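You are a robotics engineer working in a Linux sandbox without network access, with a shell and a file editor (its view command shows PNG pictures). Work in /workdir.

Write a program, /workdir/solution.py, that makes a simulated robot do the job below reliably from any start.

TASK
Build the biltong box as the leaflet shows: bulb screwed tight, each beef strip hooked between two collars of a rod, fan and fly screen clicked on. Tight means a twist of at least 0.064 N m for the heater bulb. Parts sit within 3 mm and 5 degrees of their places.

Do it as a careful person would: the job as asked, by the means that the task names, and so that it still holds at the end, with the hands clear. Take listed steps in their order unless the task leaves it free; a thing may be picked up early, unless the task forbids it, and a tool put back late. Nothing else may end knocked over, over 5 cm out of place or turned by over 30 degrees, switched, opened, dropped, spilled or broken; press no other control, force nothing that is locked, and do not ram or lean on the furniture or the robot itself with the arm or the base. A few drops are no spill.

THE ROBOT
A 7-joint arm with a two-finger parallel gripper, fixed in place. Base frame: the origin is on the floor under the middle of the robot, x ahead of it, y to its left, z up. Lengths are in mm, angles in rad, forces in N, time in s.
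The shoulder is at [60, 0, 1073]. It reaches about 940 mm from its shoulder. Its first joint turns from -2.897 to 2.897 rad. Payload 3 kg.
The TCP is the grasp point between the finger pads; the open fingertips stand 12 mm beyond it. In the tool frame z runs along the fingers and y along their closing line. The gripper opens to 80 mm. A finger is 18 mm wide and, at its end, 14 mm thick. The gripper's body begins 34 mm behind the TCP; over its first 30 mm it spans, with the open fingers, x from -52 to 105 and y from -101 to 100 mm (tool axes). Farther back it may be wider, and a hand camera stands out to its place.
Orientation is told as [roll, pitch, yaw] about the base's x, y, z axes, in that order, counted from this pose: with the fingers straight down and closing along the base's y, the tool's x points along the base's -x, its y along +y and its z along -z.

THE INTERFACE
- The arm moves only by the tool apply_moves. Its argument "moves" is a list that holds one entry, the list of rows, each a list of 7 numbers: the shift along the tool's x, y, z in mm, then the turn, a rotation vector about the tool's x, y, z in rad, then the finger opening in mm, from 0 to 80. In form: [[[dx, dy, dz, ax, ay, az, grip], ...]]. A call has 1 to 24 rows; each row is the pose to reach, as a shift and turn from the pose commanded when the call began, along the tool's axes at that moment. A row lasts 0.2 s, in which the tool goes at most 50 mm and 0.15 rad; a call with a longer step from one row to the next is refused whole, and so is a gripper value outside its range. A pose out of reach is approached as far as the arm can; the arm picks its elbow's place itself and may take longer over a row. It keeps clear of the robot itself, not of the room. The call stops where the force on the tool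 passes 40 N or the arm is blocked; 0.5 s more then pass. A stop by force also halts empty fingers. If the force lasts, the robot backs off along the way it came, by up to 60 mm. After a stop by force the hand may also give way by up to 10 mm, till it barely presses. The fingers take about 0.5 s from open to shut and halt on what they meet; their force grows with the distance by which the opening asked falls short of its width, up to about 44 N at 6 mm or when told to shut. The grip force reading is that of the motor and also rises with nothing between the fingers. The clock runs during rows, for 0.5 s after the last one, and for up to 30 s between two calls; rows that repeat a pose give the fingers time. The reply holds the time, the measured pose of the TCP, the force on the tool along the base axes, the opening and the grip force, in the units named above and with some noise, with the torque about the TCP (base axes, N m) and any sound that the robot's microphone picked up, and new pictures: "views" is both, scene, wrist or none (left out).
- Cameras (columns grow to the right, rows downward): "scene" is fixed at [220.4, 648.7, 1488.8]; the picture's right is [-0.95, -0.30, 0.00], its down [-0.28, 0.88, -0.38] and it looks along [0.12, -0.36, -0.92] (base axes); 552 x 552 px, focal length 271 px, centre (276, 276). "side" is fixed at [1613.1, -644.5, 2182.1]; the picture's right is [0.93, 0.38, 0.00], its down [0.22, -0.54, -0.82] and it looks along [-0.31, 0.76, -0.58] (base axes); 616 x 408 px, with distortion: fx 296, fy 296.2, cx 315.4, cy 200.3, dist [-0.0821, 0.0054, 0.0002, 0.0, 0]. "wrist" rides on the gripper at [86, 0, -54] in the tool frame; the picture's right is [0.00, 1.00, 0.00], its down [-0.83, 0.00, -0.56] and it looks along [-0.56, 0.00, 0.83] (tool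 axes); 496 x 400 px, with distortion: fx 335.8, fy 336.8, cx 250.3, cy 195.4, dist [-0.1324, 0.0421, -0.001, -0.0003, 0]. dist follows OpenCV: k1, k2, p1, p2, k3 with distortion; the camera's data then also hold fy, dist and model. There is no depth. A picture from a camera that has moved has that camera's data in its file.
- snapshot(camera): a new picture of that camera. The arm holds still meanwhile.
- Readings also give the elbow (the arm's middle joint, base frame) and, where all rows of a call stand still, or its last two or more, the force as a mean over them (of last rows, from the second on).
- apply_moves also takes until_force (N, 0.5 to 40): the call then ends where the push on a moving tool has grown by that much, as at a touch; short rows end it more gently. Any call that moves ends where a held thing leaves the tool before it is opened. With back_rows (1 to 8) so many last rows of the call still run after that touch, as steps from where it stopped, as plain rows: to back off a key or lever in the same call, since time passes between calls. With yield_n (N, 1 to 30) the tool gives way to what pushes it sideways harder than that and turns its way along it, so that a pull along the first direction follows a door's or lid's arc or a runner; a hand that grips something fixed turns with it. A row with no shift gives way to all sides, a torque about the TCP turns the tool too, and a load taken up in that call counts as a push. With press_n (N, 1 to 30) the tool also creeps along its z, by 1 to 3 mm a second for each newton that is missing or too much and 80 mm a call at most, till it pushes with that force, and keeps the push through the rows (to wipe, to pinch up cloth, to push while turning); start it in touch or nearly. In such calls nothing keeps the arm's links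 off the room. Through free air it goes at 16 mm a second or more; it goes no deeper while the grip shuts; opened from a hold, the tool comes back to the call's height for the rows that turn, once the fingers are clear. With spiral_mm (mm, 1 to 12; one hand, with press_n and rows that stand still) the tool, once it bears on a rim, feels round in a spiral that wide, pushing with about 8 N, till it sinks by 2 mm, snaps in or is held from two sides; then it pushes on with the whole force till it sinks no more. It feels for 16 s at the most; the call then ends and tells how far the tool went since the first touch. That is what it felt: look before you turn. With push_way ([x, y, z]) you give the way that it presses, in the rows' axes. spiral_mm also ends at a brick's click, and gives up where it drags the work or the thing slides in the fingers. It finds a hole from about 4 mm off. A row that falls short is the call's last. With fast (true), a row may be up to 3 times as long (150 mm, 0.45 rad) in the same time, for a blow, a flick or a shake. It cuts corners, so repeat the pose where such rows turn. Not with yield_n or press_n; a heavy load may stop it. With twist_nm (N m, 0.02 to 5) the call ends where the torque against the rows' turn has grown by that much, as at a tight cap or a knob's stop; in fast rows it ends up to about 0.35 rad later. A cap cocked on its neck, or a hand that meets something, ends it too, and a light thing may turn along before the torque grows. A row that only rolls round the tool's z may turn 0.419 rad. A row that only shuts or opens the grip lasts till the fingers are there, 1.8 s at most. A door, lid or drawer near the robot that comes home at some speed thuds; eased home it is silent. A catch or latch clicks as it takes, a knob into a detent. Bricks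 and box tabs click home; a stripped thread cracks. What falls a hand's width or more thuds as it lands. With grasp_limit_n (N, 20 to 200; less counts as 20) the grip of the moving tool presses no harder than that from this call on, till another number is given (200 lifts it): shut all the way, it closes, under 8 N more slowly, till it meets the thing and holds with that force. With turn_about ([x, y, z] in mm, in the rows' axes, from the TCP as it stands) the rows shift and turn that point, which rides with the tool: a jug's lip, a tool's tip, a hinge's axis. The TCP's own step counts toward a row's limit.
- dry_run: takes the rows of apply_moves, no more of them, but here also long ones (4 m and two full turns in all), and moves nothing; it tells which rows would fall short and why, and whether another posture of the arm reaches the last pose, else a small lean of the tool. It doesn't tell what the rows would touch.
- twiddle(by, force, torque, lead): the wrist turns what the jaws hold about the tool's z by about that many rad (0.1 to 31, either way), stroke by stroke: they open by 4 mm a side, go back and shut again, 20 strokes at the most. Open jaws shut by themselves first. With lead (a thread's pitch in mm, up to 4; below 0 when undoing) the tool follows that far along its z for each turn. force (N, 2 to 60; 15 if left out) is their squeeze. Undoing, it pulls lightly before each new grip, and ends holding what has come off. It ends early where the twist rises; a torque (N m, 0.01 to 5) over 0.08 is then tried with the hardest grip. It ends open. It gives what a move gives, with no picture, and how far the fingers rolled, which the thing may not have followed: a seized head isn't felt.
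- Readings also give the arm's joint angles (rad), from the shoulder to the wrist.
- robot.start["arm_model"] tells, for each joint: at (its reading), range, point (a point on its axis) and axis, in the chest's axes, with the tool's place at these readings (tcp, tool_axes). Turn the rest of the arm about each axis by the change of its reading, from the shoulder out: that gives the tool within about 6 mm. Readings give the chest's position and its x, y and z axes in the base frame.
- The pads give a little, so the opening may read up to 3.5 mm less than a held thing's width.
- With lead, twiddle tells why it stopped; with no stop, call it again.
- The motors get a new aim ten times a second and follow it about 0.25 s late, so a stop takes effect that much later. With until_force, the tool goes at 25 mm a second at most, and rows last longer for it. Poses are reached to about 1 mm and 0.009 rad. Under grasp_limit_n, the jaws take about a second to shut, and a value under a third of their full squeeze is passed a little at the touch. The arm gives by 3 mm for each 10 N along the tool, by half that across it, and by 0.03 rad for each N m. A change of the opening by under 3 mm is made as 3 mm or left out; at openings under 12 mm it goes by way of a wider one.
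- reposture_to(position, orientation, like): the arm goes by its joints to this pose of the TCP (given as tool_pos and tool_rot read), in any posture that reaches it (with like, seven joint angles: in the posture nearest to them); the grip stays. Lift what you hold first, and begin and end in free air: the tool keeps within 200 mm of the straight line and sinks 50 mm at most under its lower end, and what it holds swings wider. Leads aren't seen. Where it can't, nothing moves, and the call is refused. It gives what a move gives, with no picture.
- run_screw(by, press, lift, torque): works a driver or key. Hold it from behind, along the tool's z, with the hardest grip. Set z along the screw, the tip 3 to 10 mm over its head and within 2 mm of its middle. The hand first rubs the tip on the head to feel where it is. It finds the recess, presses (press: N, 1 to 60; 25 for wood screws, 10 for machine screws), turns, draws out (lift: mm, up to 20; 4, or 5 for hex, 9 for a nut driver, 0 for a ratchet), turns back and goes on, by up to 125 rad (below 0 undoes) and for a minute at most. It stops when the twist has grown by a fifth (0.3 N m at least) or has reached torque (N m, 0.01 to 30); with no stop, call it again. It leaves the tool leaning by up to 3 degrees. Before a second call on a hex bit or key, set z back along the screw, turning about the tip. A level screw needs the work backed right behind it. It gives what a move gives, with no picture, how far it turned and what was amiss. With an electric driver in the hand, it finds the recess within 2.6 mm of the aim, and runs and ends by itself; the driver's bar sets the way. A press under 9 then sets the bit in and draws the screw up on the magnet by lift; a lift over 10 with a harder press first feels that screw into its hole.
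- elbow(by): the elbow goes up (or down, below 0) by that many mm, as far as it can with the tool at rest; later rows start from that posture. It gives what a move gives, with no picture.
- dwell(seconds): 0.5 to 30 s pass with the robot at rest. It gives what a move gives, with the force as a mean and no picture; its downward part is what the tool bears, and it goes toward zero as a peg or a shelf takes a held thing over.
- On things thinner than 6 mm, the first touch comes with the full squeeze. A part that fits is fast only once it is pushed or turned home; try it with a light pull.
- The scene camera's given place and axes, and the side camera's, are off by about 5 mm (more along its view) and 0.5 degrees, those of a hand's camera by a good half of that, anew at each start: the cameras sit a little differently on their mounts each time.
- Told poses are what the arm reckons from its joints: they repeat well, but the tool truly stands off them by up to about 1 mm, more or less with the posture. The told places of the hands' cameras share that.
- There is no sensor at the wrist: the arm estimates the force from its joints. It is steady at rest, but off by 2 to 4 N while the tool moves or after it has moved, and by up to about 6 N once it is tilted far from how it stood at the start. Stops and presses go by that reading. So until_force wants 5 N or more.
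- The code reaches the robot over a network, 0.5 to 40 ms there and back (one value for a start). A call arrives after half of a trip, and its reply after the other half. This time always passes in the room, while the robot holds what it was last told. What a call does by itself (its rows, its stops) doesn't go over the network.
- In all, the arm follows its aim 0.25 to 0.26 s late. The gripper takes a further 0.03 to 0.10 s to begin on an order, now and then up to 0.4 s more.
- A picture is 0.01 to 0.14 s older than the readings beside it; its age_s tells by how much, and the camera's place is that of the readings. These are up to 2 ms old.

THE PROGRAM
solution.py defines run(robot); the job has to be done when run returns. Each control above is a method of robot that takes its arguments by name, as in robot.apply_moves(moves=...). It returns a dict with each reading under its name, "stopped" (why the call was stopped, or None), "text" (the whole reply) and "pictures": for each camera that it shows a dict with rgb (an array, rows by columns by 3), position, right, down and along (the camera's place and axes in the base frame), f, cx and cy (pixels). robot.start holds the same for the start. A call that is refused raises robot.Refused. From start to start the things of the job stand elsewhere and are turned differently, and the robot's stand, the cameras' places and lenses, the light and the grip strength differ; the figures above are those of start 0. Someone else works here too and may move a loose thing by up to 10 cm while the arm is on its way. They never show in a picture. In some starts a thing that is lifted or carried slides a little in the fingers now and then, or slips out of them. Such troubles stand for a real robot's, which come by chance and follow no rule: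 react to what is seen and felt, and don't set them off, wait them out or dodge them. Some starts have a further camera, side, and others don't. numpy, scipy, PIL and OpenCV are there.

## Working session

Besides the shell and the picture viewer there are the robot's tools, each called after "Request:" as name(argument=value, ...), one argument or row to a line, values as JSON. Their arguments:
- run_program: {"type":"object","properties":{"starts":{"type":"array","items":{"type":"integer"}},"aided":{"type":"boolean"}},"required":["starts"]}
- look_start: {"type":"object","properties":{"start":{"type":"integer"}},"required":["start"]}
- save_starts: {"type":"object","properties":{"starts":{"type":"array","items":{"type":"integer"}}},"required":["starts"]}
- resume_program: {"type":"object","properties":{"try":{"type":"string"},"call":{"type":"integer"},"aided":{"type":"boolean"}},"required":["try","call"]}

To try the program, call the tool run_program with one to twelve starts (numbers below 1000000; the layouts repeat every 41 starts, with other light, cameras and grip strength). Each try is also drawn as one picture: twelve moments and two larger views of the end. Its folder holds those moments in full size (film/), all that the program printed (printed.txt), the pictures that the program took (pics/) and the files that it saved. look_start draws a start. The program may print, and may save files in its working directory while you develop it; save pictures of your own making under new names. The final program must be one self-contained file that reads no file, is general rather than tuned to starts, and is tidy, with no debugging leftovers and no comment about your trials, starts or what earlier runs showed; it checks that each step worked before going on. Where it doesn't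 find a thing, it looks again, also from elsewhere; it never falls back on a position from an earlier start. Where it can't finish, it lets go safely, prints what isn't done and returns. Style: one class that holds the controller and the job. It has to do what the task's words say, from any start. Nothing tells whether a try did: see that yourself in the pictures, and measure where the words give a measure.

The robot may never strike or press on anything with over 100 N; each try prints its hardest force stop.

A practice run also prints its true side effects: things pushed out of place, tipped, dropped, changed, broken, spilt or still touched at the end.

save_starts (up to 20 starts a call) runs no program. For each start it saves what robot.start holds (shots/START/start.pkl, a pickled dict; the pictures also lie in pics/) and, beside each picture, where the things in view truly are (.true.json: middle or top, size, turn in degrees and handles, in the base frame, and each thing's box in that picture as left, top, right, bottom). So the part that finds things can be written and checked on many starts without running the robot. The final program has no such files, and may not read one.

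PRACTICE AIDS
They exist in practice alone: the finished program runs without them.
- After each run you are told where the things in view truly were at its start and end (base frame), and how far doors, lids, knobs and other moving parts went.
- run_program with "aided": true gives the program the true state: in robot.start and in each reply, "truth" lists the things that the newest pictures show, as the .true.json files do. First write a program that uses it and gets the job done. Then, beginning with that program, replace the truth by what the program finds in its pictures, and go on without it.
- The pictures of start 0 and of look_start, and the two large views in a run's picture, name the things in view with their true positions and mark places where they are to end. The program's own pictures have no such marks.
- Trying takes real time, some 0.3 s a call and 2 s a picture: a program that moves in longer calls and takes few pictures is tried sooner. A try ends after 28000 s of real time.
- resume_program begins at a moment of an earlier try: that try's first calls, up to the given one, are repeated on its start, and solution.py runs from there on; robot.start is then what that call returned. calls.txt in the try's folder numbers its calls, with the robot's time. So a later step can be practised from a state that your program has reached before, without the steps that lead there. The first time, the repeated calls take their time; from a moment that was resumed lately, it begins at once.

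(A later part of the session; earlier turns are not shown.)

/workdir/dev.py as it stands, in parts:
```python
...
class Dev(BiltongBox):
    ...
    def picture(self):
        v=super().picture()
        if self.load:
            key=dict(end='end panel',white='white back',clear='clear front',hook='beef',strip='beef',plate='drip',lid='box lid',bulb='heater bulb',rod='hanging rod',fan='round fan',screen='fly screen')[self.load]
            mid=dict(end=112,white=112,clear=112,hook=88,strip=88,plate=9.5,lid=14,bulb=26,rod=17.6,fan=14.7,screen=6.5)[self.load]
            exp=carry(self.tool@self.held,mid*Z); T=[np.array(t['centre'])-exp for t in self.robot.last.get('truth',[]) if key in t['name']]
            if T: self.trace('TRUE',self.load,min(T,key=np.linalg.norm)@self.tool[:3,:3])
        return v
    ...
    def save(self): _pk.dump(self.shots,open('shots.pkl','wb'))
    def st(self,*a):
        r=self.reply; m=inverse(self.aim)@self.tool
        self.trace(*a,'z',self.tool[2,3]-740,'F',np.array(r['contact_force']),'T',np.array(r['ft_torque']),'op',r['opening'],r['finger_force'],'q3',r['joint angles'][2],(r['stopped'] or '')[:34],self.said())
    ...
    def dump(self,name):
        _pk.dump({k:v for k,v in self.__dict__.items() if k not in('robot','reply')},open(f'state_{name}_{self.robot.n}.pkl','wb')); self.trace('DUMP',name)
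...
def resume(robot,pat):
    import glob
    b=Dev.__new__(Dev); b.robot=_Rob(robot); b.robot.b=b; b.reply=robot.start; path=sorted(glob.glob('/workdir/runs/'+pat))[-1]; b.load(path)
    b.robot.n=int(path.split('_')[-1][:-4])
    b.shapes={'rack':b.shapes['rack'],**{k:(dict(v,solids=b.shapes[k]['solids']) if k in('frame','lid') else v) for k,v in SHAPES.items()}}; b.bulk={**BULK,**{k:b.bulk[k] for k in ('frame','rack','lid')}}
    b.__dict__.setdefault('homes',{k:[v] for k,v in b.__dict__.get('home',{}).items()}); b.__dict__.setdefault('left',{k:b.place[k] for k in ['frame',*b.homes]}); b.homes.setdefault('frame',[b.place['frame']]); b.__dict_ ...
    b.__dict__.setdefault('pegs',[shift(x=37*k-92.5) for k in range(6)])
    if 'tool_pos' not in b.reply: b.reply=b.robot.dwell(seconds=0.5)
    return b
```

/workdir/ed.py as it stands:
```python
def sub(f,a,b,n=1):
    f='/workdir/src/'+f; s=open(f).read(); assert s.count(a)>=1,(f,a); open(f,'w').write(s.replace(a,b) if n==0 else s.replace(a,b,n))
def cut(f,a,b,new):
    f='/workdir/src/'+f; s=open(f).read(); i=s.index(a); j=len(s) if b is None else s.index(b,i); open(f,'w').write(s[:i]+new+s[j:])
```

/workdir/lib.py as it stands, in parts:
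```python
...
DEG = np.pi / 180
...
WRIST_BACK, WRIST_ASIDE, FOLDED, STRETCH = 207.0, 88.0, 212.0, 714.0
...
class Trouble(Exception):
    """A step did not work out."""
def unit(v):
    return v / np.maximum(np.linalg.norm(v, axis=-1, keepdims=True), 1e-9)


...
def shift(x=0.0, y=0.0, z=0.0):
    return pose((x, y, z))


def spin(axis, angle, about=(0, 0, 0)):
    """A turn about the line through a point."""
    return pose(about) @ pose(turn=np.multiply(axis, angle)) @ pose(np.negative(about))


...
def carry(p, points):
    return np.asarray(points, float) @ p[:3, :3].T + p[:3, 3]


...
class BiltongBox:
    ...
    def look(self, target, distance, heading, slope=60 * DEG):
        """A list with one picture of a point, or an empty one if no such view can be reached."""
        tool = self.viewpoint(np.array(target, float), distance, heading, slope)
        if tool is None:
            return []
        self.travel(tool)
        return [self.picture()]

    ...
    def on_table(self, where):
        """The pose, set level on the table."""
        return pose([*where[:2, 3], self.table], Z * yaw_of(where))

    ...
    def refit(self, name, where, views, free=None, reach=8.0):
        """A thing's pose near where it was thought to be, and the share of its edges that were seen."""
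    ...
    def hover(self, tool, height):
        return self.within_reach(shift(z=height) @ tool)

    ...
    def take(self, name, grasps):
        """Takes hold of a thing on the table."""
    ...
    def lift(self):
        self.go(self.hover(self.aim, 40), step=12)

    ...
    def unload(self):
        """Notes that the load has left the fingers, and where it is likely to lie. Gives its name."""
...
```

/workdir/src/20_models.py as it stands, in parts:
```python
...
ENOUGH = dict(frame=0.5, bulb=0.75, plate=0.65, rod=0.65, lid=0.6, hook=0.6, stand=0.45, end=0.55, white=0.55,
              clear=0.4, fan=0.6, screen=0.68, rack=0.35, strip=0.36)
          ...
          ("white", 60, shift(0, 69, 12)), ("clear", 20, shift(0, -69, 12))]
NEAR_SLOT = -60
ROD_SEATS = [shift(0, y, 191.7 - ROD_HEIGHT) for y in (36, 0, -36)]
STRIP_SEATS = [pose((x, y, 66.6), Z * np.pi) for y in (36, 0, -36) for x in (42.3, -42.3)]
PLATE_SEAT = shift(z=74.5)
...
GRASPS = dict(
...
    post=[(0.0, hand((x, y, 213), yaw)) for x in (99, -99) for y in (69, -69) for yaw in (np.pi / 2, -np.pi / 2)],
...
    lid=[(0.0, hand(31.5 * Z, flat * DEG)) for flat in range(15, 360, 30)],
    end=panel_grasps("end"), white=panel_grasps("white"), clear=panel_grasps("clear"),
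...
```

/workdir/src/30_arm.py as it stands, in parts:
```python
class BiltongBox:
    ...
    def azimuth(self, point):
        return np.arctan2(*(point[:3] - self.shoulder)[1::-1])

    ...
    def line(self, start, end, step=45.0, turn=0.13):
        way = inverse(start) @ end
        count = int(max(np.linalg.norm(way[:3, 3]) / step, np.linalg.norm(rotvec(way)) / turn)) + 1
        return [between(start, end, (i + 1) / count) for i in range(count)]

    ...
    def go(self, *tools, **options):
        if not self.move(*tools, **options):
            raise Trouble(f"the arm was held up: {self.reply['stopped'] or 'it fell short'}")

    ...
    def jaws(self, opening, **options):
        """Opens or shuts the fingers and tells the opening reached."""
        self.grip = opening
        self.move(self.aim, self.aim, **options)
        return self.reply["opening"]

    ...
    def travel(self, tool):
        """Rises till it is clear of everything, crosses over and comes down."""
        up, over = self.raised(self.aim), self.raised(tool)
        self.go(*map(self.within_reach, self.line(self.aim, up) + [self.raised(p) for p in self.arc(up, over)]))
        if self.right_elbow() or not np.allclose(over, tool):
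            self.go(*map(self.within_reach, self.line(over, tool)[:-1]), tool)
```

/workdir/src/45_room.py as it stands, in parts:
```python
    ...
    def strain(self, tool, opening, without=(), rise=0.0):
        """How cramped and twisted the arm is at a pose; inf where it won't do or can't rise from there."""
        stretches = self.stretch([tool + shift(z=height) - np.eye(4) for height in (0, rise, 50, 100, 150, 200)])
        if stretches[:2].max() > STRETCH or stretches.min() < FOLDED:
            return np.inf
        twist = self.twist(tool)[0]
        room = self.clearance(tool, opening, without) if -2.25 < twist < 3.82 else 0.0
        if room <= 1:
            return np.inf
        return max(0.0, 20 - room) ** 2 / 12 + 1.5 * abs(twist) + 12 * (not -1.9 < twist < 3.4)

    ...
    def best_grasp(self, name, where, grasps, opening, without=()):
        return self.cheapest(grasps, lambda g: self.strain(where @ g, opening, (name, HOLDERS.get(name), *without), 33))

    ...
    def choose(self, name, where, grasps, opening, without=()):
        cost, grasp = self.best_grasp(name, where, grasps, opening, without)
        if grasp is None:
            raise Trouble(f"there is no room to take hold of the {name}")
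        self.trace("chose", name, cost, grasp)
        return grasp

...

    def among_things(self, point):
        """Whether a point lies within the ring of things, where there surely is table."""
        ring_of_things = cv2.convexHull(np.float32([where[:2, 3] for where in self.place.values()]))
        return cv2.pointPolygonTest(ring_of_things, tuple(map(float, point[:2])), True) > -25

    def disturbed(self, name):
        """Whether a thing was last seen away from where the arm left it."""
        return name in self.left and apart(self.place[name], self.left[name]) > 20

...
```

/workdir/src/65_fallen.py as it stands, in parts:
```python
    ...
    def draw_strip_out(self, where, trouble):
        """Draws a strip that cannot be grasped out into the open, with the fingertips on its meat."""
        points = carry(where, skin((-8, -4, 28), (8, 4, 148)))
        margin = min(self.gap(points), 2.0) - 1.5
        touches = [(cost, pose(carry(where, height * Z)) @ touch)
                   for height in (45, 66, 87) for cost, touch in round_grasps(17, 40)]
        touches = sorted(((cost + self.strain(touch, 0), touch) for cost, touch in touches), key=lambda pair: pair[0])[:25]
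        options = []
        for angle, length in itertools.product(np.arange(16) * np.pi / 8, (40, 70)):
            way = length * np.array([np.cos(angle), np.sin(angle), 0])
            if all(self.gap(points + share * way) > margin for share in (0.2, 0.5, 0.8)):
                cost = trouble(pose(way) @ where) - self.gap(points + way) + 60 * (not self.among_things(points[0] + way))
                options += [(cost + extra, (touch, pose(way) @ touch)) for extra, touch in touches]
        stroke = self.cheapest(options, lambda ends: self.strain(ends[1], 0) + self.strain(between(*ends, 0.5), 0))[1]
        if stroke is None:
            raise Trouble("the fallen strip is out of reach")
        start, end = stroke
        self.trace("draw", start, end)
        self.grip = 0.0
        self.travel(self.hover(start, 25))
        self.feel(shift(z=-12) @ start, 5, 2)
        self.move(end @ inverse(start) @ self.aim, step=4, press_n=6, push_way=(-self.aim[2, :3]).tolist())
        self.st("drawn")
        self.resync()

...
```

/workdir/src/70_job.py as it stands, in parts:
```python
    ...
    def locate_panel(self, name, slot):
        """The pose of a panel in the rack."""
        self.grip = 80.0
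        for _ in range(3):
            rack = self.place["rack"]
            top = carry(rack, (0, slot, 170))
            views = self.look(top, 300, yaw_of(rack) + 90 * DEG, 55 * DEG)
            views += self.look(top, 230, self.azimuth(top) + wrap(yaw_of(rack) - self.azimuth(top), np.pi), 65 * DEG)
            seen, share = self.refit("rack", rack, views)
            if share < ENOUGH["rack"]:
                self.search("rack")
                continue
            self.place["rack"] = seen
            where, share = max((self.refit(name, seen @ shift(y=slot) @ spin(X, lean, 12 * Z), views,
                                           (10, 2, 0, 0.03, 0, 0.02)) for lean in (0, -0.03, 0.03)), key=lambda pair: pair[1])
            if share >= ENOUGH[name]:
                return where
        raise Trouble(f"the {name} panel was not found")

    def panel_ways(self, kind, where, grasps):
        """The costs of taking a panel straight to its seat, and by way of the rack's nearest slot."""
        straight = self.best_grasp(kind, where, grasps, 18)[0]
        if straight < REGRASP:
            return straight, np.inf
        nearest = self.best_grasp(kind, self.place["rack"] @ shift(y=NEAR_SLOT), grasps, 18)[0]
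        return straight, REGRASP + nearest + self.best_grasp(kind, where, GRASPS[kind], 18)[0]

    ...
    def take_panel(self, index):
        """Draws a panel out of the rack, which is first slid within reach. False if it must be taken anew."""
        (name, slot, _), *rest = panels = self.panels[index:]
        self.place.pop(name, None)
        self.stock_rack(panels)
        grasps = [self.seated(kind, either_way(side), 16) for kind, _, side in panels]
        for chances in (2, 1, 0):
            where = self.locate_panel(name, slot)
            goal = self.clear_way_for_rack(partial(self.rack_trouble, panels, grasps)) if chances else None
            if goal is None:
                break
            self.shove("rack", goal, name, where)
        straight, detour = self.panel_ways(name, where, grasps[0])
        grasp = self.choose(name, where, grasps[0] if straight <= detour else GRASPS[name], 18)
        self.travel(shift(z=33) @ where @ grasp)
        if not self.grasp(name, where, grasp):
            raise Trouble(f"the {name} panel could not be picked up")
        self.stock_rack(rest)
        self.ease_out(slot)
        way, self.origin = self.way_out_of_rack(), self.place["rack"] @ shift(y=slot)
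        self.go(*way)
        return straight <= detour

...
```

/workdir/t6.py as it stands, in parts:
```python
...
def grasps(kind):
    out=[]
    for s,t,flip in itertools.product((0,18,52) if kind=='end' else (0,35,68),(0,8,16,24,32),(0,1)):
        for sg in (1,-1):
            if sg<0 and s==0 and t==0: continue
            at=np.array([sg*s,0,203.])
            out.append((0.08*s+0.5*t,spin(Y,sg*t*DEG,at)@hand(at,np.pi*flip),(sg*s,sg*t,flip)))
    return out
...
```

```bash
cd /workdir && cat > /tmp/p7.py <<'EOF'
import sys; sys.path.insert(0,'/workdir')
from ed import *
cut('45_room.py','    def among_things(self, point):','    def disturbed','''    def beyond_things(self, point, *more):
        """How far a point lies outside the ring through the middles of the things and these further points."""
        corners = [where[:2, 3] for where in self.place.values()] + [other[:2] for other in more]
        return -cv2.pointPolygonTest(cv2.convexHull(np.float32(corners)), tuple(map(float, point[:2])), True)

    def trespass(self, tool):
        """How far a low wrist reaches out beyond the parts, where tall things of other jobs may stand."""
        wrist = carry(tool, -WRIST_BACK * Z)
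        if wrist[2] > self.table + 350:
            return 0.0
        left = unit(np.cross(Z, wrist - self.shoulder))
        return max(0.0, *(self.beyond_things(wrist + aside * left, self.shoulder) - 135 for aside in (130, -60)))

''')
sub('45_room.py','+ 12 * (not -1.9 < twist < 3.4)','+ 12 * (not -1.9 < twist < 3.4) + self.trespass(tool)')
sub('65_fallen.py','60 * (not self.among_things(points[0] + way))','60 * (self.beyond_things(points[0] + way) > 25)')
sub('30_arm.py','self.line(over, tool)[:-1]), tool)','self.line(over, tool)[:-1]), tool, step=15)')
# panels: plan for the outward lean, look along the slot
sub('70_job.py','''        straight = self.best_grasp(kind, where, grasps, 18)[0]
''','''        where = self.on_table(where) @ SAG
        straight = self.best_grasp(kind, where, grasps, 18)[0]
''')
sub('70_job.py','self.place["rack"] @ shift(y=NEAR_SLOT), grasps, 18)','self.place["rack"] @ shift(y=NEAR_SLOT) @ SAG, grasps, 18)')
sub('70_job.py','grasp = self.choose(name, where, grasps[0]','grasp = self.choose(name, self.on_table(where) @ SAG, grasps[0]')
sub('20_models.py','NEAR_SLOT = -60\n','NEAR_SLOT = -60\nSAG = spin(X, -0.02, 12 * Z)\n')
cut('70_job.py','            where, share = max((self.refit(name, seen @ shift(y=slot)','        raise Trouble(f"the {name} panel was not found")','''            for along in (0, 7, -7):
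                guesses = (seen @ shift(along, slot) @ spin(X, lean, 12 * Z) for lean in (0, -0.03, 0.03))
                where, share = max((self.refit(name, guess, views, (10, 2, 0, 0.03, 0, 0.02)) for guess in guesses),
                                   key=lambda pair: pair[1])
                if share >= ENOUGH[name]:
                    return where
''')
sub('../dev.py',"strip='beef',plate","strip='beef',post='x',plate")
EOF
python3 /tmp/p7.py && cat > e5.py <<'EOF'
def run(robot):
    b=resume(robot,'048_start43/state_survey*'); b.tag='x'
    try:
        for name,h in (('screen',200),('fan',120),('bulb',120),('plate',200),('lid',200),('rod',200)):
            b.take(name,GRASPS[name]); b.lift(); b.go(b.hover(b.aim,h-40)); mid=b.origin[:3,3]
            b.unload(); b.place.pop(name); b.jaws(80); b.st('dropped',name)
            for t in (0,1.5): b.look(mid,330,b.azimuth(mid)+t,65*DEG)
        b.dump('drops')
    finally: b.save()
EOF
./build.sh e5.py; ls runs/048_start43/state_survey*
```

```text
runs/048_start43/state_survey_54.pkl
```

```bash
cd /workdir && ls && wc -l src/*.py && cat e5.py && cat dev.py && cat full.py
```

```text
L
S
__pycache__
ba.py
base.py
build.sh
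cal_005.npy
cal_006.npy
dev.py
dv.py
e1.py
e2.py
e3.py
e4.py
e5.py
ed.py
exp.py
fix006.npy
full.py
lay.py
lib.py
mont.py
off.py
pics
plan.py
runs
shots
solution.py
src
src_v1
src_v2
src_v3
src_v4
src_v5
src_v6
start0
t1.py
t10.py
t11.py
t12.py
t13.py
t14.py
t15.py
t16.py
t17.py
t18.py
t19.py
t2.py
t20.py
t21.py
t22.py
t23.py
t24.py
t25.py
t26.py
t27.py
t28.py
t29.py
t3.py
t30.py
t31.py
t4.py
t5.py
t6.py
t7.py
t8.py
t9.py
tl.py
truth.py
v
   34 src/00_head.py
  132 src/10_geom.py
  231 src/20_models.py
  204 src/30_arm.py
  226 src/40_eye.py
  157 src/45_room.py
  200 src/50_find.py
  215 src/60_hand.py
   93 src/65_fallen.py
  361 src/70_job.py
    4 src/90_tmp.py
 1857 total
def run(robot):
    b=resume(robot,'048_start43/state_survey*'); b.tag='x'
    try:
        for name,h in (('screen',200),('fan',120),('bulb',120),('plate',200),('lid',200),('rod',200)):
            b.take(name,GRASPS[name]); b.lift(); b.go(b.hover(b.aim,h-40)); mid=b.origin[:3,3]
            b.unload(); b.place.pop(name); b.jaws(80); b.st('dropped',name)
            for t in (0,1.5): b.look(mid,330,b.azimuth(mid)+t,65*DEG)
        b.dump('drops')
    finally: b.save()

import pickle as _pk, time as _time, os as _os
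_LOG=open('log.txt','w')
def log(*a):
    print(*[fmt(x) if getattr(x,"shape",0)==(4,4) else (round(float(x),2) if isinstance(x,(float,np.floating)) else x) for x in a],file=_LOG,flush=True)
np.set_printoptions(precision=2,suppress=True,linewidth=170)
def fmt(p): return f"{p[:3,3].round(2)} yaw {np.degrees(yaw_of(p)):.2f} z {p[:3,2].round(4).tolist()}"
class _Rob:
    def __init__(s,r): s.r=r; s.start=r.start; s.Refused=r.Refused; s.n=0; s.drops=[]
    def __getattr__(s,k):
        f=getattr(s.r,k)
        def g(**a):
            s.n+=1
            if k=='apply_moves' and s.drops and s.b.load==s.drops[0][0] and np.abs(np.array(a['moves'][0])[:,:6]).max()>1e-3:
                rows=a['moves'][0]; left=s.drops[0][1]
                if left<len(rows):
                    rows=[list(r) for r in rows[:left+2]]
                    for r in rows[left:]: r[6]=JAWS[s.b.load][0]
                    s.drops.pop(0); s.last=dict(f(**dict(a,moves=[rows])),stopped='DROPPED: the held thing left the tool'); return s.last
                s.drops[0]=(s.drops[0][0],left-len(rows))
            s.last=f(**a); return s.last
        return g
class Dev(BiltongBox):
    shots=[]; tag=''
    def __init__(self,robot): super().__init__(_Rob(robot)); self.robot.b=self
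    def trace(self,*a): log(f'[{self.robot.n} p{len(self.shots)-1}]',*a)
    def view_of(self,shot,opening):
        v=super().view_of(shot,opening); self.shots.append(dict(tag=self.tag,pic=shot,opening=opening,fix=self.camera_fix.copy(),place=dict(self.place),load=self.load,held=self.held,fits=[])); v['idx']=len(self.shots)-1; return v
    def fit(self,shape,where,views,*a,**k):
        r=super().fit(shape,where,views,*a,**k)
        for v in views:
            if 'idx' in v and len(self.shots[v['idx']]['fits'])<14: self.shots[v['idx']]['fits'].append((shape,r[0],np.packbits(v['free'])))
        return r
    def picture(self):
        v=super().picture()
        if self.load:
            key=dict(end='end panel',white='white back',clear='clear front',hook='beef',strip='beef',post='x',plate='drip',lid='box lid',bulb='heater bulb',rod='hanging rod',fan='round fan',screen='fly screen')[self.load]
            mid=dict(end=112,white=112,clear=112,hook=88,strip=88,plate=9.5,lid=14,bulb=26,rod=17.6,fan=14.7,screen=6.5)[self.load]
            exp=carry(self.tool@self.held,mid*Z); T=[np.array(t['centre'])-exp for t in self.robot.last.get('truth',[]) if key in t['name']]
            if T: self.trace('TRUE',self.load,min(T,key=np.linalg.norm)@self.tool[:3,:3])
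        return v
    def note_reply(self):
        if 'sound' in self.reply['text'] or 'heard' in self.reply['text'] or (self.reply['stopped'] and 'changed by' not in self.reply['stopped']): self.trace('NOTE',self.reply['stopped'],self.said())
        if 'limit' in (self.reply['stopped'] or '') or 'leant' in self.reply['text']: self.trace('HIT',self.tool,self.reply['joint angles'],self.reply['elbow'],self.force)
    def save(self): _pk.dump(self.shots,open('shots.pkl','wb'))
    def st(self,*a):
        r=self.reply; m=inverse(self.aim)@self.tool
        self.trace(*a,'z',self.tool[2,3]-740,'F',np.array(r['contact_force']),'T',np.array(r['ft_torque']),'op',r['opening'],r['finger_force'],'q3',r['joint angles'][2],(r['stopped'] or '')[:34],self.said())
    def said(self):
        keep=[l for l in self.reply['text'].split('\n') if not l.startswith(('joints allow','stopped in','mean force','time_s','tool_','contact_f','ft_tor','opening','finger_f','joint ang','elbow','chest'))]
        return ' | '.join(keep)[:400]
    def dump(self,name):
        _pk.dump({k:v for k,v in self.__dict__.items() if k not in('robot','reply')},open(f'state_{name}_{self.robot.n}.pkl','wb')); self.trace('DUMP',name)
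    def load(self,path):
        self.__dict__.update(_pk.load(open(path,'rb')))
def resume(robot,pat):
    import glob
    b=Dev.__new__(Dev); b.robot=_Rob(robot); b.robot.b=b; b.reply=robot.start; path=sorted(glob.glob('/workdir/runs/'+pat))[-1]; b.load(path)
    b.robot.n=int(path.split('_')[-1][:-4])
    b.shapes={'rack':b.shapes['rack'],**{k:(dict(v,solids=b.shapes[k]['solids']) if k in('frame','lid') else v) for k,v in SHAPES.items()}}; b.bulk={**BULK,**{k:b.bulk[k] for k in ('frame','rack','lid')}}
    b.__dict__.setdefault('homes',{k:[v] for k,v in b.__dict__.get('home',{}).items()}); b.__dict__.setdefault('left',{k:b.place[k] for k in ['frame',*b.homes]}); b.homes.setdefault('frame',[b.place['frame']]); b.__dict__.setdefault('handles',[('post',np.eye(4))])
    b.__dict__.setdefault('pegs',[shift(x=37*k-92.5) for k in range(6)])
    if 'tool_pos' not in b.reply: b.reply=b.robot.dwell(seconds=0.5)
    return b
TAGS='survey bulb tight plate reach panel0 panel1 panel2 rod0 rod1 rod2 strip0 strip1 strip2 strip3 strip4 strip5 panel3 lid fan fanclick screen screenclick'.split()
def play(b,after=None,until=None):
    S=list(zip(TAGS,b.steps()))
    if after: S=S[TAGS.index(after)+1:]
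    try:
        for n,st in S:
            b.tag=n
            if not b.persist(*st): print('GAVE UP',n); b.trace('GAVE UP'); break
            b.dump(n)
            if n==until: break
        else: print('DONE')
        b.clear_hand()
    finally: b.save()
```

Request:
resume_program(
  try="runs/048_start43",
  call=54,
  aided=true,
)

```text
start 43: the program ran to its end; ended at 275 s after 125 calls; force stops 0; side effects: none; picture: runs/049_start43/film.png
truly, at the start (base frame, mm): biltong box frame middle [381.0, 466.0, 852.0], turned -45.0 degrees; drip plate middle [535.0, 310.0, 749.0], turned 47.0 degrees; notched end panel middle [190.0, 677.0, 852.0], turned -56.0 degrees; notched end panel middle [223.0, 699.0, 852.0], turned -56.0 degrees; clear front panel middle [256.0, 722.0, 852.0], turned -56.0 degrees; white back panel middle [290.0, 744.0, 852.0], turned -56.0 degrees; hanging rod middle [234.0, 287.0, 758.0], turned -41.0 degrees; hanging rod middle [257.0, 315.0, 758.0], turned -41.0 degrees; hanging rod middle [281.0, 342.0, 758.0], turned -41.0 degrees; hooked beef strip middle [570.0, 156.0, 828.0], turned 40.0 degrees; hooked beef strip middle [598.0, 180.0, 828.0], turned 40.0 degrees; hooked beef strip middle [626.0, 204.0, 828.0], turned 40.0 degrees; hooked beef strip middle [655.0, 227.0, 828.0], turned 40.0 degrees; hooked beef strip middle [683.0, 251.0, 828.0], turned 40.0 degrees; hooked beef strip middle [711.0, 275.0, 828.0], turned 40.0 degrees; biltong box lid middle [67.0, 535.0, 754.0], turned 136.0 degrees
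truly, at the end (base frame, mm): biltong box frame middle [381.0, 466.0, 852.0], turned -45.0 degrees; drip plate middle [534.0, 309.0, 749.0], turned 47.0 degrees; notched end panel middle [190.0, 677.0, 852.0], turned -56.0 degrees; notched end panel middle [223.0, 699.0, 852.0], turned -56.0 degrees; clear front panel middle [256.0, 722.0, 852.0], turned -56.0 degrees; white back panel middle [290.0, 744.0, 852.0], turned -56.0 degrees; hanging rod middle [236.0, 288.0, 758.0], turned -40.0 degrees; hanging rod middle [258.0, 316.0, 758.0], turned -40.0 degrees; hanging rod middle [282.0, 343.0, 758.0], turned -40.0 degrees; hooked beef strip middle [570.0, 156.0, 828.0], turned 40.0 degrees; hooked beef strip middle [598.0, 180.0, 828.0], turned 40.0 degrees; hooked beef strip middle [626.0, 204.0, 828.0], turned 40.0 degrees; hooked beef strip middle [655.0, 227.0, 828.0], turned 40.0 degrees; hooked beef strip middle [683.0, 251.0, 828.0], turned 40.0 degrees; hooked beef strip middle [711.0, 275.0, 828.0], turned 40.0 degrees; biltong box lid middle [68.0, 535.0, 754.0], turned 136.0 degrees
```

```bash
cd /workdir && cat src/00_head.py src/10_geom.py src/20_models.py
```

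```text
"""Builds the biltong box as its leaflet shows.

Every thing is found by matching a model of its edges to pictures of the wrist camera, which is
calibrated on the box frame first. Lengths are in mm, angles in rad; poses are 4 x 4 matrices.
"""
import contextlib
import itertools
import re
from functools import partial

import cv2
import numpy as np
from scipy import ndimage
from scipy.spatial.transform import Rotation

X, Y, Z = np.eye(3)
DEG = np.pi / 180
FINGERS_DOWN = np.diag([-1.0, 1.0, -1.0])

# The hand camera in the tool frame; the rows are the picture's right, down and along.
CAMERA_AT = np.array([86.5, 0.0, -54.0])
CAMERA_AXES = np.array([[0.0, 1.0, 0.0], [-0.8271, 0.0, -0.5621], [-0.5621, 0.0, 0.8271]])

# The arm: TCP to the wrist along the tool and across it, and the wrist's least and greatest distance from the shoulder.
WRIST_BACK, WRIST_ASIDE, FOLDED, STRETCH = 207.0, 88.0, 212.0, 714.0
# The variances with which it reaches a place and an orientation.
SCATTER = np.diag(np.repeat([0.5, 0.005], 3) ** 2)

# Weights of red, green and blue in which a thing stands out from what lies round it.
BRIGHT, WHITE, WOOD = (0.3, 0.6, 0.1), (0.0, 0.3, 0.7), (0.7, 0.6, -0.3)
TEAL, SLATE = (-1.0, 0.7, 0.3), (-0.5, 0.0, 1.5)

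ROD_HEIGHT = 17.6


class Trouble(Exception):
    """A step did not work out."""


def unit(v):
    return v / np.maximum(np.linalg.norm(v, axis=-1, keepdims=True), 1e-9)


def wrap(angle, period=2 * np.pi):
    return (angle + period / 2) % period - period / 2


def pose(at=(0, 0, 0), turn=(0, 0, 0)):
    """The pose with this place and this rotation vector or matrix."""
    result = np.eye(4)
    result[:3, :3] = turn if np.ndim(turn) == 2 else cv2.Rodrigues(np.array(turn, float))[0]
    result[:3, 3] = at
    return result


def shift(x=0.0, y=0.0, z=0.0):
    return pose((x, y, z))


def spin(axis, angle, about=(0, 0, 0)):
    """A turn about the line through a point."""
    return pose(about) @ pose(turn=np.multiply(axis, angle)) @ pose(np.negative(about))


def hand(at, yaw=0.0):
    """The tool pose with the fingers straight down; the camera looks along yaw."""
    return pose(at, Z * yaw) @ pose(turn=FINGERS_DOWN)


def inverse(p):
    return np.linalg.inv(p)


def carry(p, points):
    return np.asarray(points, float) @ p[:3, :3].T + p[:3, 3]


def rotvec(p):
    return Rotation.from_matrix(p[:3, :3]).as_rotvec()


def yaw_of(p):
    return np.arctan2(p[1, 0], p[0, 0])


def apart(a, b):
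    """The level distance between two poses."""
    return np.linalg.norm(a[:2, 3] - b[:2, 3])


def between(a, b, share):
    step = inverse(a) @ b
    return a @ pose(step[:3, 3] * share, rotvec(step) * share)


def edge(a, b, out, face, sign=0, rim=False, step=5.0, radius=0.0):
    """Samples of a straight edge of a face: place, outward direction, face normal, radius, sign, rim.

    The sign is 1 where the face is brighter than what lies beyond the edge and -1 where it is darker.
    A rim counts only where it is the thing's outline.
    """
    a, b = np.array(a, float), np.array(b, float)
    count = max(2, int(round(np.linalg.norm(b - a) / step)))
    places = a + np.outer((np.arange(count) + 0.5) / count, b - a)
    return np.c_[places, np.tile(np.r_[out, face, radius, sign, rim], (count, 1))]


def block(low, high, sign=0, step=5.0):
    """The outline of a box."""
    middle, half = np.add(low, high) / 2, np.subtract(high, low) / 2
    edges = []
    for (face, out, along), s, t in itertools.product(itertools.permutations((X, Y, Z)), (1, -1), (1, -1)):
        centre = middle + half * (s * face + t * out)
        edges.append(edge(centre - half * along, centre + half * along, t * out, s * face, sign, True, step))
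    return np.vstack(edges)


def ring(centre, radius, sign=0, hole=False, rim=False, face=Z, step=2.5):
    """The outer edge of a disc, or the edge of a hole."""
    count = max(10, int(2 * np.pi * radius / step))
    angles = np.arange(count) * 2 * np.pi / count
    out = np.outer(np.cos(angles), Y) + np.outer(np.sin(angles), np.cross(face, Y))
    return np.c_[np.add(centre, radius * out), -out if hole else out,
                 np.tile(np.r_[face, 0.0, sign, rim], (count, 1))]


def barrel(a, b, radius, sign=0, step=3.0):
    """The two sides that a cylinder shows from wherever it is seen."""
    axis = unit(np.subtract(b, a))
    return np.vstack([edge(a, b, axis, 0 * Z, sign, False, step, side * radius) for side in (1, -1)])


def cylinder(a, b, radius, sign=0):
    """The outline of a cylinder along x or z."""
    axis = unit(np.subtract(b, a))
    ends = np.vstack([ring(b, radius, sign, rim=True, face=axis), ring(a, radius, sign, rim=True, face=-axis)])
    return np.vstack([barrel(a, b, radius, sign), ends, ends[:, [0, 1, 2, 6, 7, 8, 3, 4, 5, 9, 10, 11]]])


def moved(p, samples):
    turn = p[:3, :3].T
    return np.c_[carry(p, samples[:, :3]), samples[:, 3:6] @ turn, samples[:, 6:9] @ turn, samples[:, 9:]]


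def mirrored(*edges, axes=(0, 1)):
    samples = np.vstack(edges)
    for axis in axes:
        samples = np.vstack([samples, moved(np.diag(1.0 - 2 * np.eye(4)[axis]), samples)])
    return samples


def plan_view(samples):
    """The samples of known sign that outline a thing from above."""
    samples = samples.copy()
    lying = (samples[:, 9] != 0) & (samples[:, 5] == 0)
    samples[lying, 3:6] = np.cross(samples[lying, 3:6], Z) * np.sign(samples[lying, 9:10])
    samples[lying, :3] += samples[lying, 3:6] * np.abs(samples[lying, 9:10])
    return samples[(lying | (samples[:, 8] > 0.999)) & (samples[:, 10] != 0)]


def model(*edges, colour=BRIGHT, period=np.pi, solids=()):
    """A thing's edges, those to search by, the turn after which it looks the same, and the boxes that hide edges."""
    edges = np.vstack(edges)
    return dict(edges=edges, key=plan_view(edges), colour=np.array(colour, np.float32), period=period,
                solids=np.array(solids, float).reshape(-1, 2, 3))



def only(samples, test):
    return samples[test(*samples[:, :3].T)]


def frame_model():
    post = [only(block((88, 58, 24), (110, 80, 224), 1, 8),
                 lambda x, y, z: (z > 25) & ((z < 223) | (x > 109) | (y > 79)))]
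    for s in (1, -1):
        x, y = 99 + 2.4 * s, 69 + 2.4 * s
        post += [edge((x, 58, 34), (x, 58, 224), -s * X, -Y, 1, step=12),
                 edge((88, y, 34), (88, y, 224), -s * Y, -X, 1, step=12),
                 edge((x, 59, 224), (x, 64, 224), -s * X, Z, 1, step=2),
                 edge((89, y, 224), (94, y, 224), -s * Y, Z, 1, step=2)]
    base = only(block((-110, -80, 4), (110, 80, 24), 1), lambda x, y, z: (z < 24) | (abs(x) < 87) | (abs(y) < 57))
    posts = [np.sort([(88 * s, 58 * t, 0), (110 * s, 80 * t, 224)], axis=0) for s in (1, -1) for t in (1, -1)]
    return model(mirrored(*post), base, ring((0, 0, 40), 13.2, 1, rim=True), ring((0, 0, 40), 7, 1, hole=True),
                 solids=posts)


def bulb_model():
    lower = ring((0, 0, 27.2), 12.5, 1, rim=True, face=-Z)
    return model(barrel((0, 0, 30), (0, 0, 44), 13.1, 1), ring((0, 0, 46.9), 12.4, 1, rim=True), lower,
                 lower[:, [0, 1, 2, 6, 7, 8, 3, 4, 5, 9, 10, 11]], colour=WHITE, period=0)


def plate_model():
    holes = mirrored(ring((68, 40, 3), 3.7, 1, hole=True))
    return model(block((-83, -53, 0), (83, 53, 3), 1), holes, colour=WHITE,
                 solids=[(-3.3, -21, 3), (3.3, 21, 19)])


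def rod_model():
    def part(start, end, radius, sign):
        return (barrel if sign > 0 else cylinder)((start, 0, ROD_HEIGHT), (end, 0, ROD_HEIGHT), radius, sign)

    return model(mirrored(part(0, 15, 5.85, 1), part(17, 31, 3.9, 1), part(38, 47, 3.9, 1), part(54, 101, 3.9, 1),
                          part(33, 35.7, 6.7, -1), part(49, 51.7, 6.7, -1), part(103.5, 111, 6.7, -1), axes=(0,)))


def lid_model():
    return model(block((-110, -80, 8), (110, 80, 18), 1), ring((0, 0, 28), 28.3, -1, rim=True),
                 ring((0, 0, 18), 28.3, -1), solids=[(-18, -18, 18), (18, 18, 28)])


def hook_model():
    profile = np.array([(0, y, z) for y, z in ((-8.6, 127), (-8.6, 121.3), (-5.6, 121.3), (-5.6, 125.7), (0, 129.7),
                                               (5.6, 125.7), (5.6, 110), (-1.5, 102), (-1.5, 97), (1.5, 97),
                                               (1.5, 99.5), (8.8, 108.5), (8.8, 127))])
    sides = []
    for (a, b), face in itertools.product(zip(profile, profile[1:]), (X, -X)):
        out = unit(np.cross(b - a, X))
        sides += [edge(a + 3 * face, b + 3 * face, out, face, 1, True, 1.5),
                  edge(a + 3 * face, b + 3 * face, face, out, 1, True, 1.5)]
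    return model(block((-3, -7, 132.7), (3, 7, 148), 1, 2), *sides, colour=WHITE, period=2 * np.pi,
                 solids=[(-3, -7, 130), (3, 7, 148), (-3, 5.6, 108), (3, 8.8, 130)])


def strip_model():
    """A hook with its beef strip."""
    hook = hook_model()
    meat = only(block((-11, -3.5, 29), (11, 3.5, 104), -1, 2), lambda x, y, z: (abs(z - 66) < 30) | (z < 30) & (abs(x) < 7))
    return dict(hook, edges=np.vstack([hook["edges"], meat]))


def top_face(low, high, sign=1, step=5.0):
    edges = block(low, high, sign, step)
    edges[:, 11] = 0
    return edges[edges[:, 8] == 1]


def stand_model():
    upright, base = ((113, -11.7, 11), (122, 11.7, 132.7)), ((-122, -39.7, 0), (122, 39.7, 11))
    end = [only(block(*upright, 0, 4), lambda x, y, z: (z > 40) & (z < 132)), top_face(*upright, step=2),
           only(top_face(*base, step=2), lambda x, y, z: (x == 122) & (abs(y) > 12))]
    return model(only(top_face(*base, step=9), lambda x, y, z: abs(x) < 122), mirrored(*end, axes=(0,)),
                 barrel((-110, 0, 125), (110, 0, 125), 4, 0, 16), colour=WOOD,
                 solids=[upright, ((-122, -11.7, 11), (-113, 11.7, 132.7))])


def panel_model(kind):
    if kind == "end":
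        teeth = [block((start, -2, 211), (end, 2, 212), 1, 3) for start, end in ((7, 29), (43, 64.5))]
        sides = [edge((x, y, 176), (x, y, 207), way * X, y / 2 * Y, 0, True, 4)
                 for x, way in ((4.5, -1), (31.5, 1), (40.5, -1)) for y in (2, -2)]
        outline = only(block((-64.5, -2, 12), (64.5, 2, 212)), lambda x, y, z: (z > 50) & (z < 211))
        return model(mirrored(only(np.vstack(teeth), lambda x, y, z: z == 212), *sides, axes=(0,)), outline)
    outline = only(block((-94.5, -2, 12), (94.5, 2, 212), 1), lambda x, y, z: (z > 20) & ((z < 205) | (abs(x) < 89)))
    return model(outline, colour=WHITE)


def rack_model(panels):
    """The rack with these panels in it."""
    bars = [((-50, y + start, 10), (50, y + end, 41)) for y in (-60, -20, 20, 60) for start, end in ((-12, -2.6), (2.6, 12))]
    key = np.vstack([top_face((-75, -85, 0), (75, 85, 10.4)), *(top_face(*bar) for bar in bars)])
    edges, solids = [key], bars
    for kind, slot, _ in panels:
        edges.append(moved(shift(y=slot) @ spin(X, 0.014), panel_model(kind)["edges"]))
        if kind != "clear":
            solids.append(carry(shift(y=slot), BULK[kind][0]) - [0 * Z, 36 * Z * (kind == "end")])
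            key = only(key, lambda x, y, z: (y < slot + 50 * (z < 12)) | (z > 50))
        if kind == "white":
            sides = [edge((94.5, slot - 2, z), (94.5, slot - 1, z), X, Z, 1, step=0.2) for z in (110, 145, 180, 205)]
            key = np.vstack([key, mirrored(*sides, edge((0, slot, 212), (90, slot, 212), Y, Z, 1), axes=(0,))])
    return dict(model(*edges, period=2 * np.pi, solids=solids), key=key)


def rack_bulk(panels):
    boxes = [((-75, -85, 0), (75, 85, 12)), ((-50, -72, 0), (50, 72, 41))]
    return boxes + [carry(shift(y=slot), BULK[kind][0]) + [-6 * Y, 6 * Y] for kind, slot, _ in panels]


SHAPES = dict(
    frame=frame_model(), bulb=bulb_model(), plate=plate_model(), rod=rod_model(), lid=lid_model(),
    hook=hook_model(), strip=strip_model(), stand=stand_model(), end=panel_model("end"), white=panel_model("white"),
    clear=panel_model("clear"),
    fan=model(cylinder(0 * Z, 29.5 * Z, 24.1, 1), ring(29.5 * Z, 20.9, 1, hole=True), colour=SLATE, period=0),
    screen=model(cylinder(0 * Z, 13 * Z, 27.2, 1), colour=TEAL, period=0))

# The share of a thing's edges that must be seen for it to count as found.
ENOUGH = dict(frame=0.5, bulb=0.75, plate=0.65, rod=0.65, lid=0.6, hook=0.6, stand=0.45, end=0.55, white=0.55,
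              clear=0.4, fan=0.6, screen=0.68, rack=0.35, strip=0.36)

# The steps by which the edges of a thing nearly repeat.
PITCHES = dict(rod=16 * X, rack=40 * Y)

# The share that must be seen once it is built in.
SEATED = dict(bulb=0.6, plate=0.55, end=0.4, white=0.45, clear=0.4, rod=0.5, hook=0.35, lid=0.45, fan=0.5, screen=0.5)

# The room that things take up, as boxes (low corner, high corner) in their own frames.
BULK = dict(
    frame=[((-110, -83, 0), (110, 80, 24)), *SHAPES["frame"]["solids"]],
    stand=[((-122, -40, 0), (122, 40, 12)), ((-122, -4, 121), (122, 4, 129)), *SHAPES["stand"]["solids"],
           ((-106, -10, 28), (106, 10, 148))],
    cradle=[((-111, -50, 0), (111, 50, 25))], holder=[((-22, -22, 0), (22, 22, 17))],
    bulb=[((-13, -13, 0), (13, 13, 48))], plate=[((-83, -53, 0), (83, 53, 3)), ((-4, -21, 0), (4, 21, 19))],
    lid=[((-110, -80, 0), (110, 80, 18)), ((-28, -28, 0), (28, 28, 28))],
    fan=[((-24, -24, 0), (24, 24, 30))], screen=[((-27, -27, 0), (27, 27, 13))],
    end=[((-64.5, -2, 12), (64.5, 2, 212))], white=[((-94.5, -2, 12), (94.5, 2, 212))],
    clear=[((-94.5, -2, 12), (94.5, 2, 212))], rod=[((-111, -7, 11), (111, 7, 24))],
    **dict.fromkeys(("hook", "strip"), [((-3, -10, 100), (3, 10, 148)), ((-13, -6, 28), (13, 6, 105))]))

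# The things that the camera sees well enough in the fingers to tell whether they have slid.
WATCHED = ("bulb", "plate", "rod", "hook", "lid", "fan", "screen")


def skin(low, high, step=14.0):
    """Points all over the surface of a box."""
    axes = [np.linspace(a, b, int((b - a) / step) + 2) for a, b in zip(low, high)]
    grid = np.stack(np.meshgrid(*axes), axis=-1).reshape(-1, 3)
    return grid[np.any((grid == low) | (grid == high), axis=1)]


# The hand without its fingers in the tool frame, and the wrist's housing with its axis along z.
HAND = np.vstack([skin((-20, -102, -64), (20, 102, -34)), skin((-32, -102, -126), (32, 102, -64)),
                  skin((-53, -35, -160), (-32, 35, -58)), skin((32, -46, -160), (46, 46, -90)),
                  skin((46, -46, -100), (108, 46, -44)), skin((46, -30, -160), (90, 30, -100))])
HOUSING = np.vstack([ring(along * Z, 50 if along < 120 else 38, step=14)[:, :3] for along in range(-56, 131, 15)])

# The height from which a thing is let down to its seat, where that is far.
ENTRIES = dict(end=205, white=205, clear=205, hook=130)
HOLDERS = dict(bulb="holder", rod="cradle", hook="stand", end="rack", white="rack", clear="rack")

# Each panel's kind, its slot in the rack and its side of the frame; where the rods and the strips go.
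PANELS = [("end", -60, pose((99, 0, 12), Z * np.pi / 2)), ("end", -20, pose((-99, 0, 12), Z * np.pi / 2)),
          ("white", 60, shift(0, 69, 12)), ("clear", 20, shift(0, -69, 12))]
NEAR_SLOT = -60
SAG = spin(X, -0.02, 12 * Z)
ROD_SEATS = [shift(0, y, 191.7 - ROD_HEIGHT) for y in (36, 0, -36)]
STRIP_SEATS = [pose((x, y, 66.6), Z * np.pi) for y in (36, 0, -36) for x in (42.3, -42.3)]
PLATE_SEAT = shift(z=74.5)
VENT_HEIGHTS = dict(fan=18.0, screen=38.0)
BULB_SEATS = [pose(27.7 * Z, Z * side * np.pi / 2) for side in (1, -1)]

# The way by which a hook comes off its bar, in its own frame.
UNHOOK = [shift(z=11.5), shift(y=15, z=11.5), shift(y=15, z=30)]


def either_way(seat):
    return [seat, seat @ spin(Z, np.pi)]


def round_grasps(height, most_lean=24):
    return [(0.6 * abs(lean), hand((height + 0.08 * abs(lean)) * Z, yaw * DEG) @ spin(Y, lean * DEG))
            for yaw in range(0, 360, 20) for lean in range(-most_lean, most_lean + 1, 8)]


def panel_grasps(kind):
    """Grasps along a panel's top edge, upright or leaning along it, with their costs; the best is deep and in the middle."""
    offsets = (0, 18, 52) if kind == "end" else (0, 35, 66, 82)
    spots = [(0, 194), *((offset, 203) for offset in offsets)]
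    return [(0.25 * offset + 0.5 * lean + 0.4 * (height - 194),
             pose((side * offset, 0, height), Y * side * lean * DEG) @ hand(0 * Z, yaw))
            for (offset, height), lean, side, yaw in itertools.product(spots, range(0, 49, 8), (1, -1), (0, np.pi))
            if (side > 0 or offset or lean) and (lean <= 32 or offset == offsets[-1])]


def strip_grasps(heights, leans):
    """Grasps across a fallen strip at these heights, the hand leaning from its top by these angles."""
    return [(0.2 * abs(lean) + 10 * (side % 2 == 0),
             pose(height * Z, Z * side * np.pi / 2) @ spin(Y, lean * DEG) @ hand((aside, 0, 4), yaw))
            for height, lean, side, yaw, aside in itertools.product(heights, leans, range(4), (0, np.pi), (0, 4))]


TAB_GRASPS = strip_grasps([141], range(0, 65, 8))

GRASPS = dict(
    strip=strip_grasps([42, 66, 90], range(60, 121, 15)),
    post=[(0.0, hand((x, y, 213), yaw)) for x in (99, -99) for y in (69, -69) for yaw in (np.pi / 2, -np.pi / 2)],
    bulb=round_grasps(47), fan=round_grasps(25), screen=round_grasps(14),
    lid=[(0.0, hand(31.5 * Z, flat * DEG)) for flat in range(15, 360, 30)],
    end=panel_grasps("end"), white=panel_grasps("white"), clear=panel_grasps("clear"),
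    plate=[(0.4 * abs(lean) + 0.3 * abs(offset), hand((0, offset, 17.5 + 0.08 * abs(lean)), yaw) @ spin(Y, lean * DEG))
           for offset in (0, 10, -10) for lean in range(-32, 33, 8) for yaw in (np.pi / 2, -np.pi / 2)],
    rod=[(0.3 * abs(roll) + 0.2 * abs(offset) + 0.6 * abs(lean),
          pose((offset, 0, ROD_HEIGHT), X * roll * DEG) @ hand(5 * Z, yaw) @ spin(Y, lean * DEG))
         for offset, lean, roll, yaw in itertools.product((0, 42, -42), range(-24, 25, 12), range(-24, 25, 6), (0, np.pi))
         if roll ** 2 + lean ** 2 < 750],
    hook=[(0.6 * abs(lean), hand((147 + 0.06 * abs(lean)) * Z, yaw) @ spin(Y, lean * DEG))
          for yaw in (0, np.pi) for lean in range(-24, 25, 8)])

# The opening with which the fingers come to a thing, and the thing's least and greatest width.
JAWS = dict(post=(40, 22, 22), bulb=(44, 26, 26), plate=(22, 8, 8), end=(18, 6, 4), white=(18, 6, 4), clear=(18, 6, 4),
            rod=(20, 7.8, 13.4), hook=(24, 6, 14), strip=(36, 6, 28), lid=(72, 55.7, 56.6), fan=(66, 48.2, 48.2), screen=(72, 53.6, 53.6))

# The squeeze for things that the hardest grip would spoil.
SQUEEZES = dict(bulb=20, hook=25, strip=20)

# The strain at a thing's seat beyond which it is rather put down and taken anew.
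REGRASP = 22.0
```

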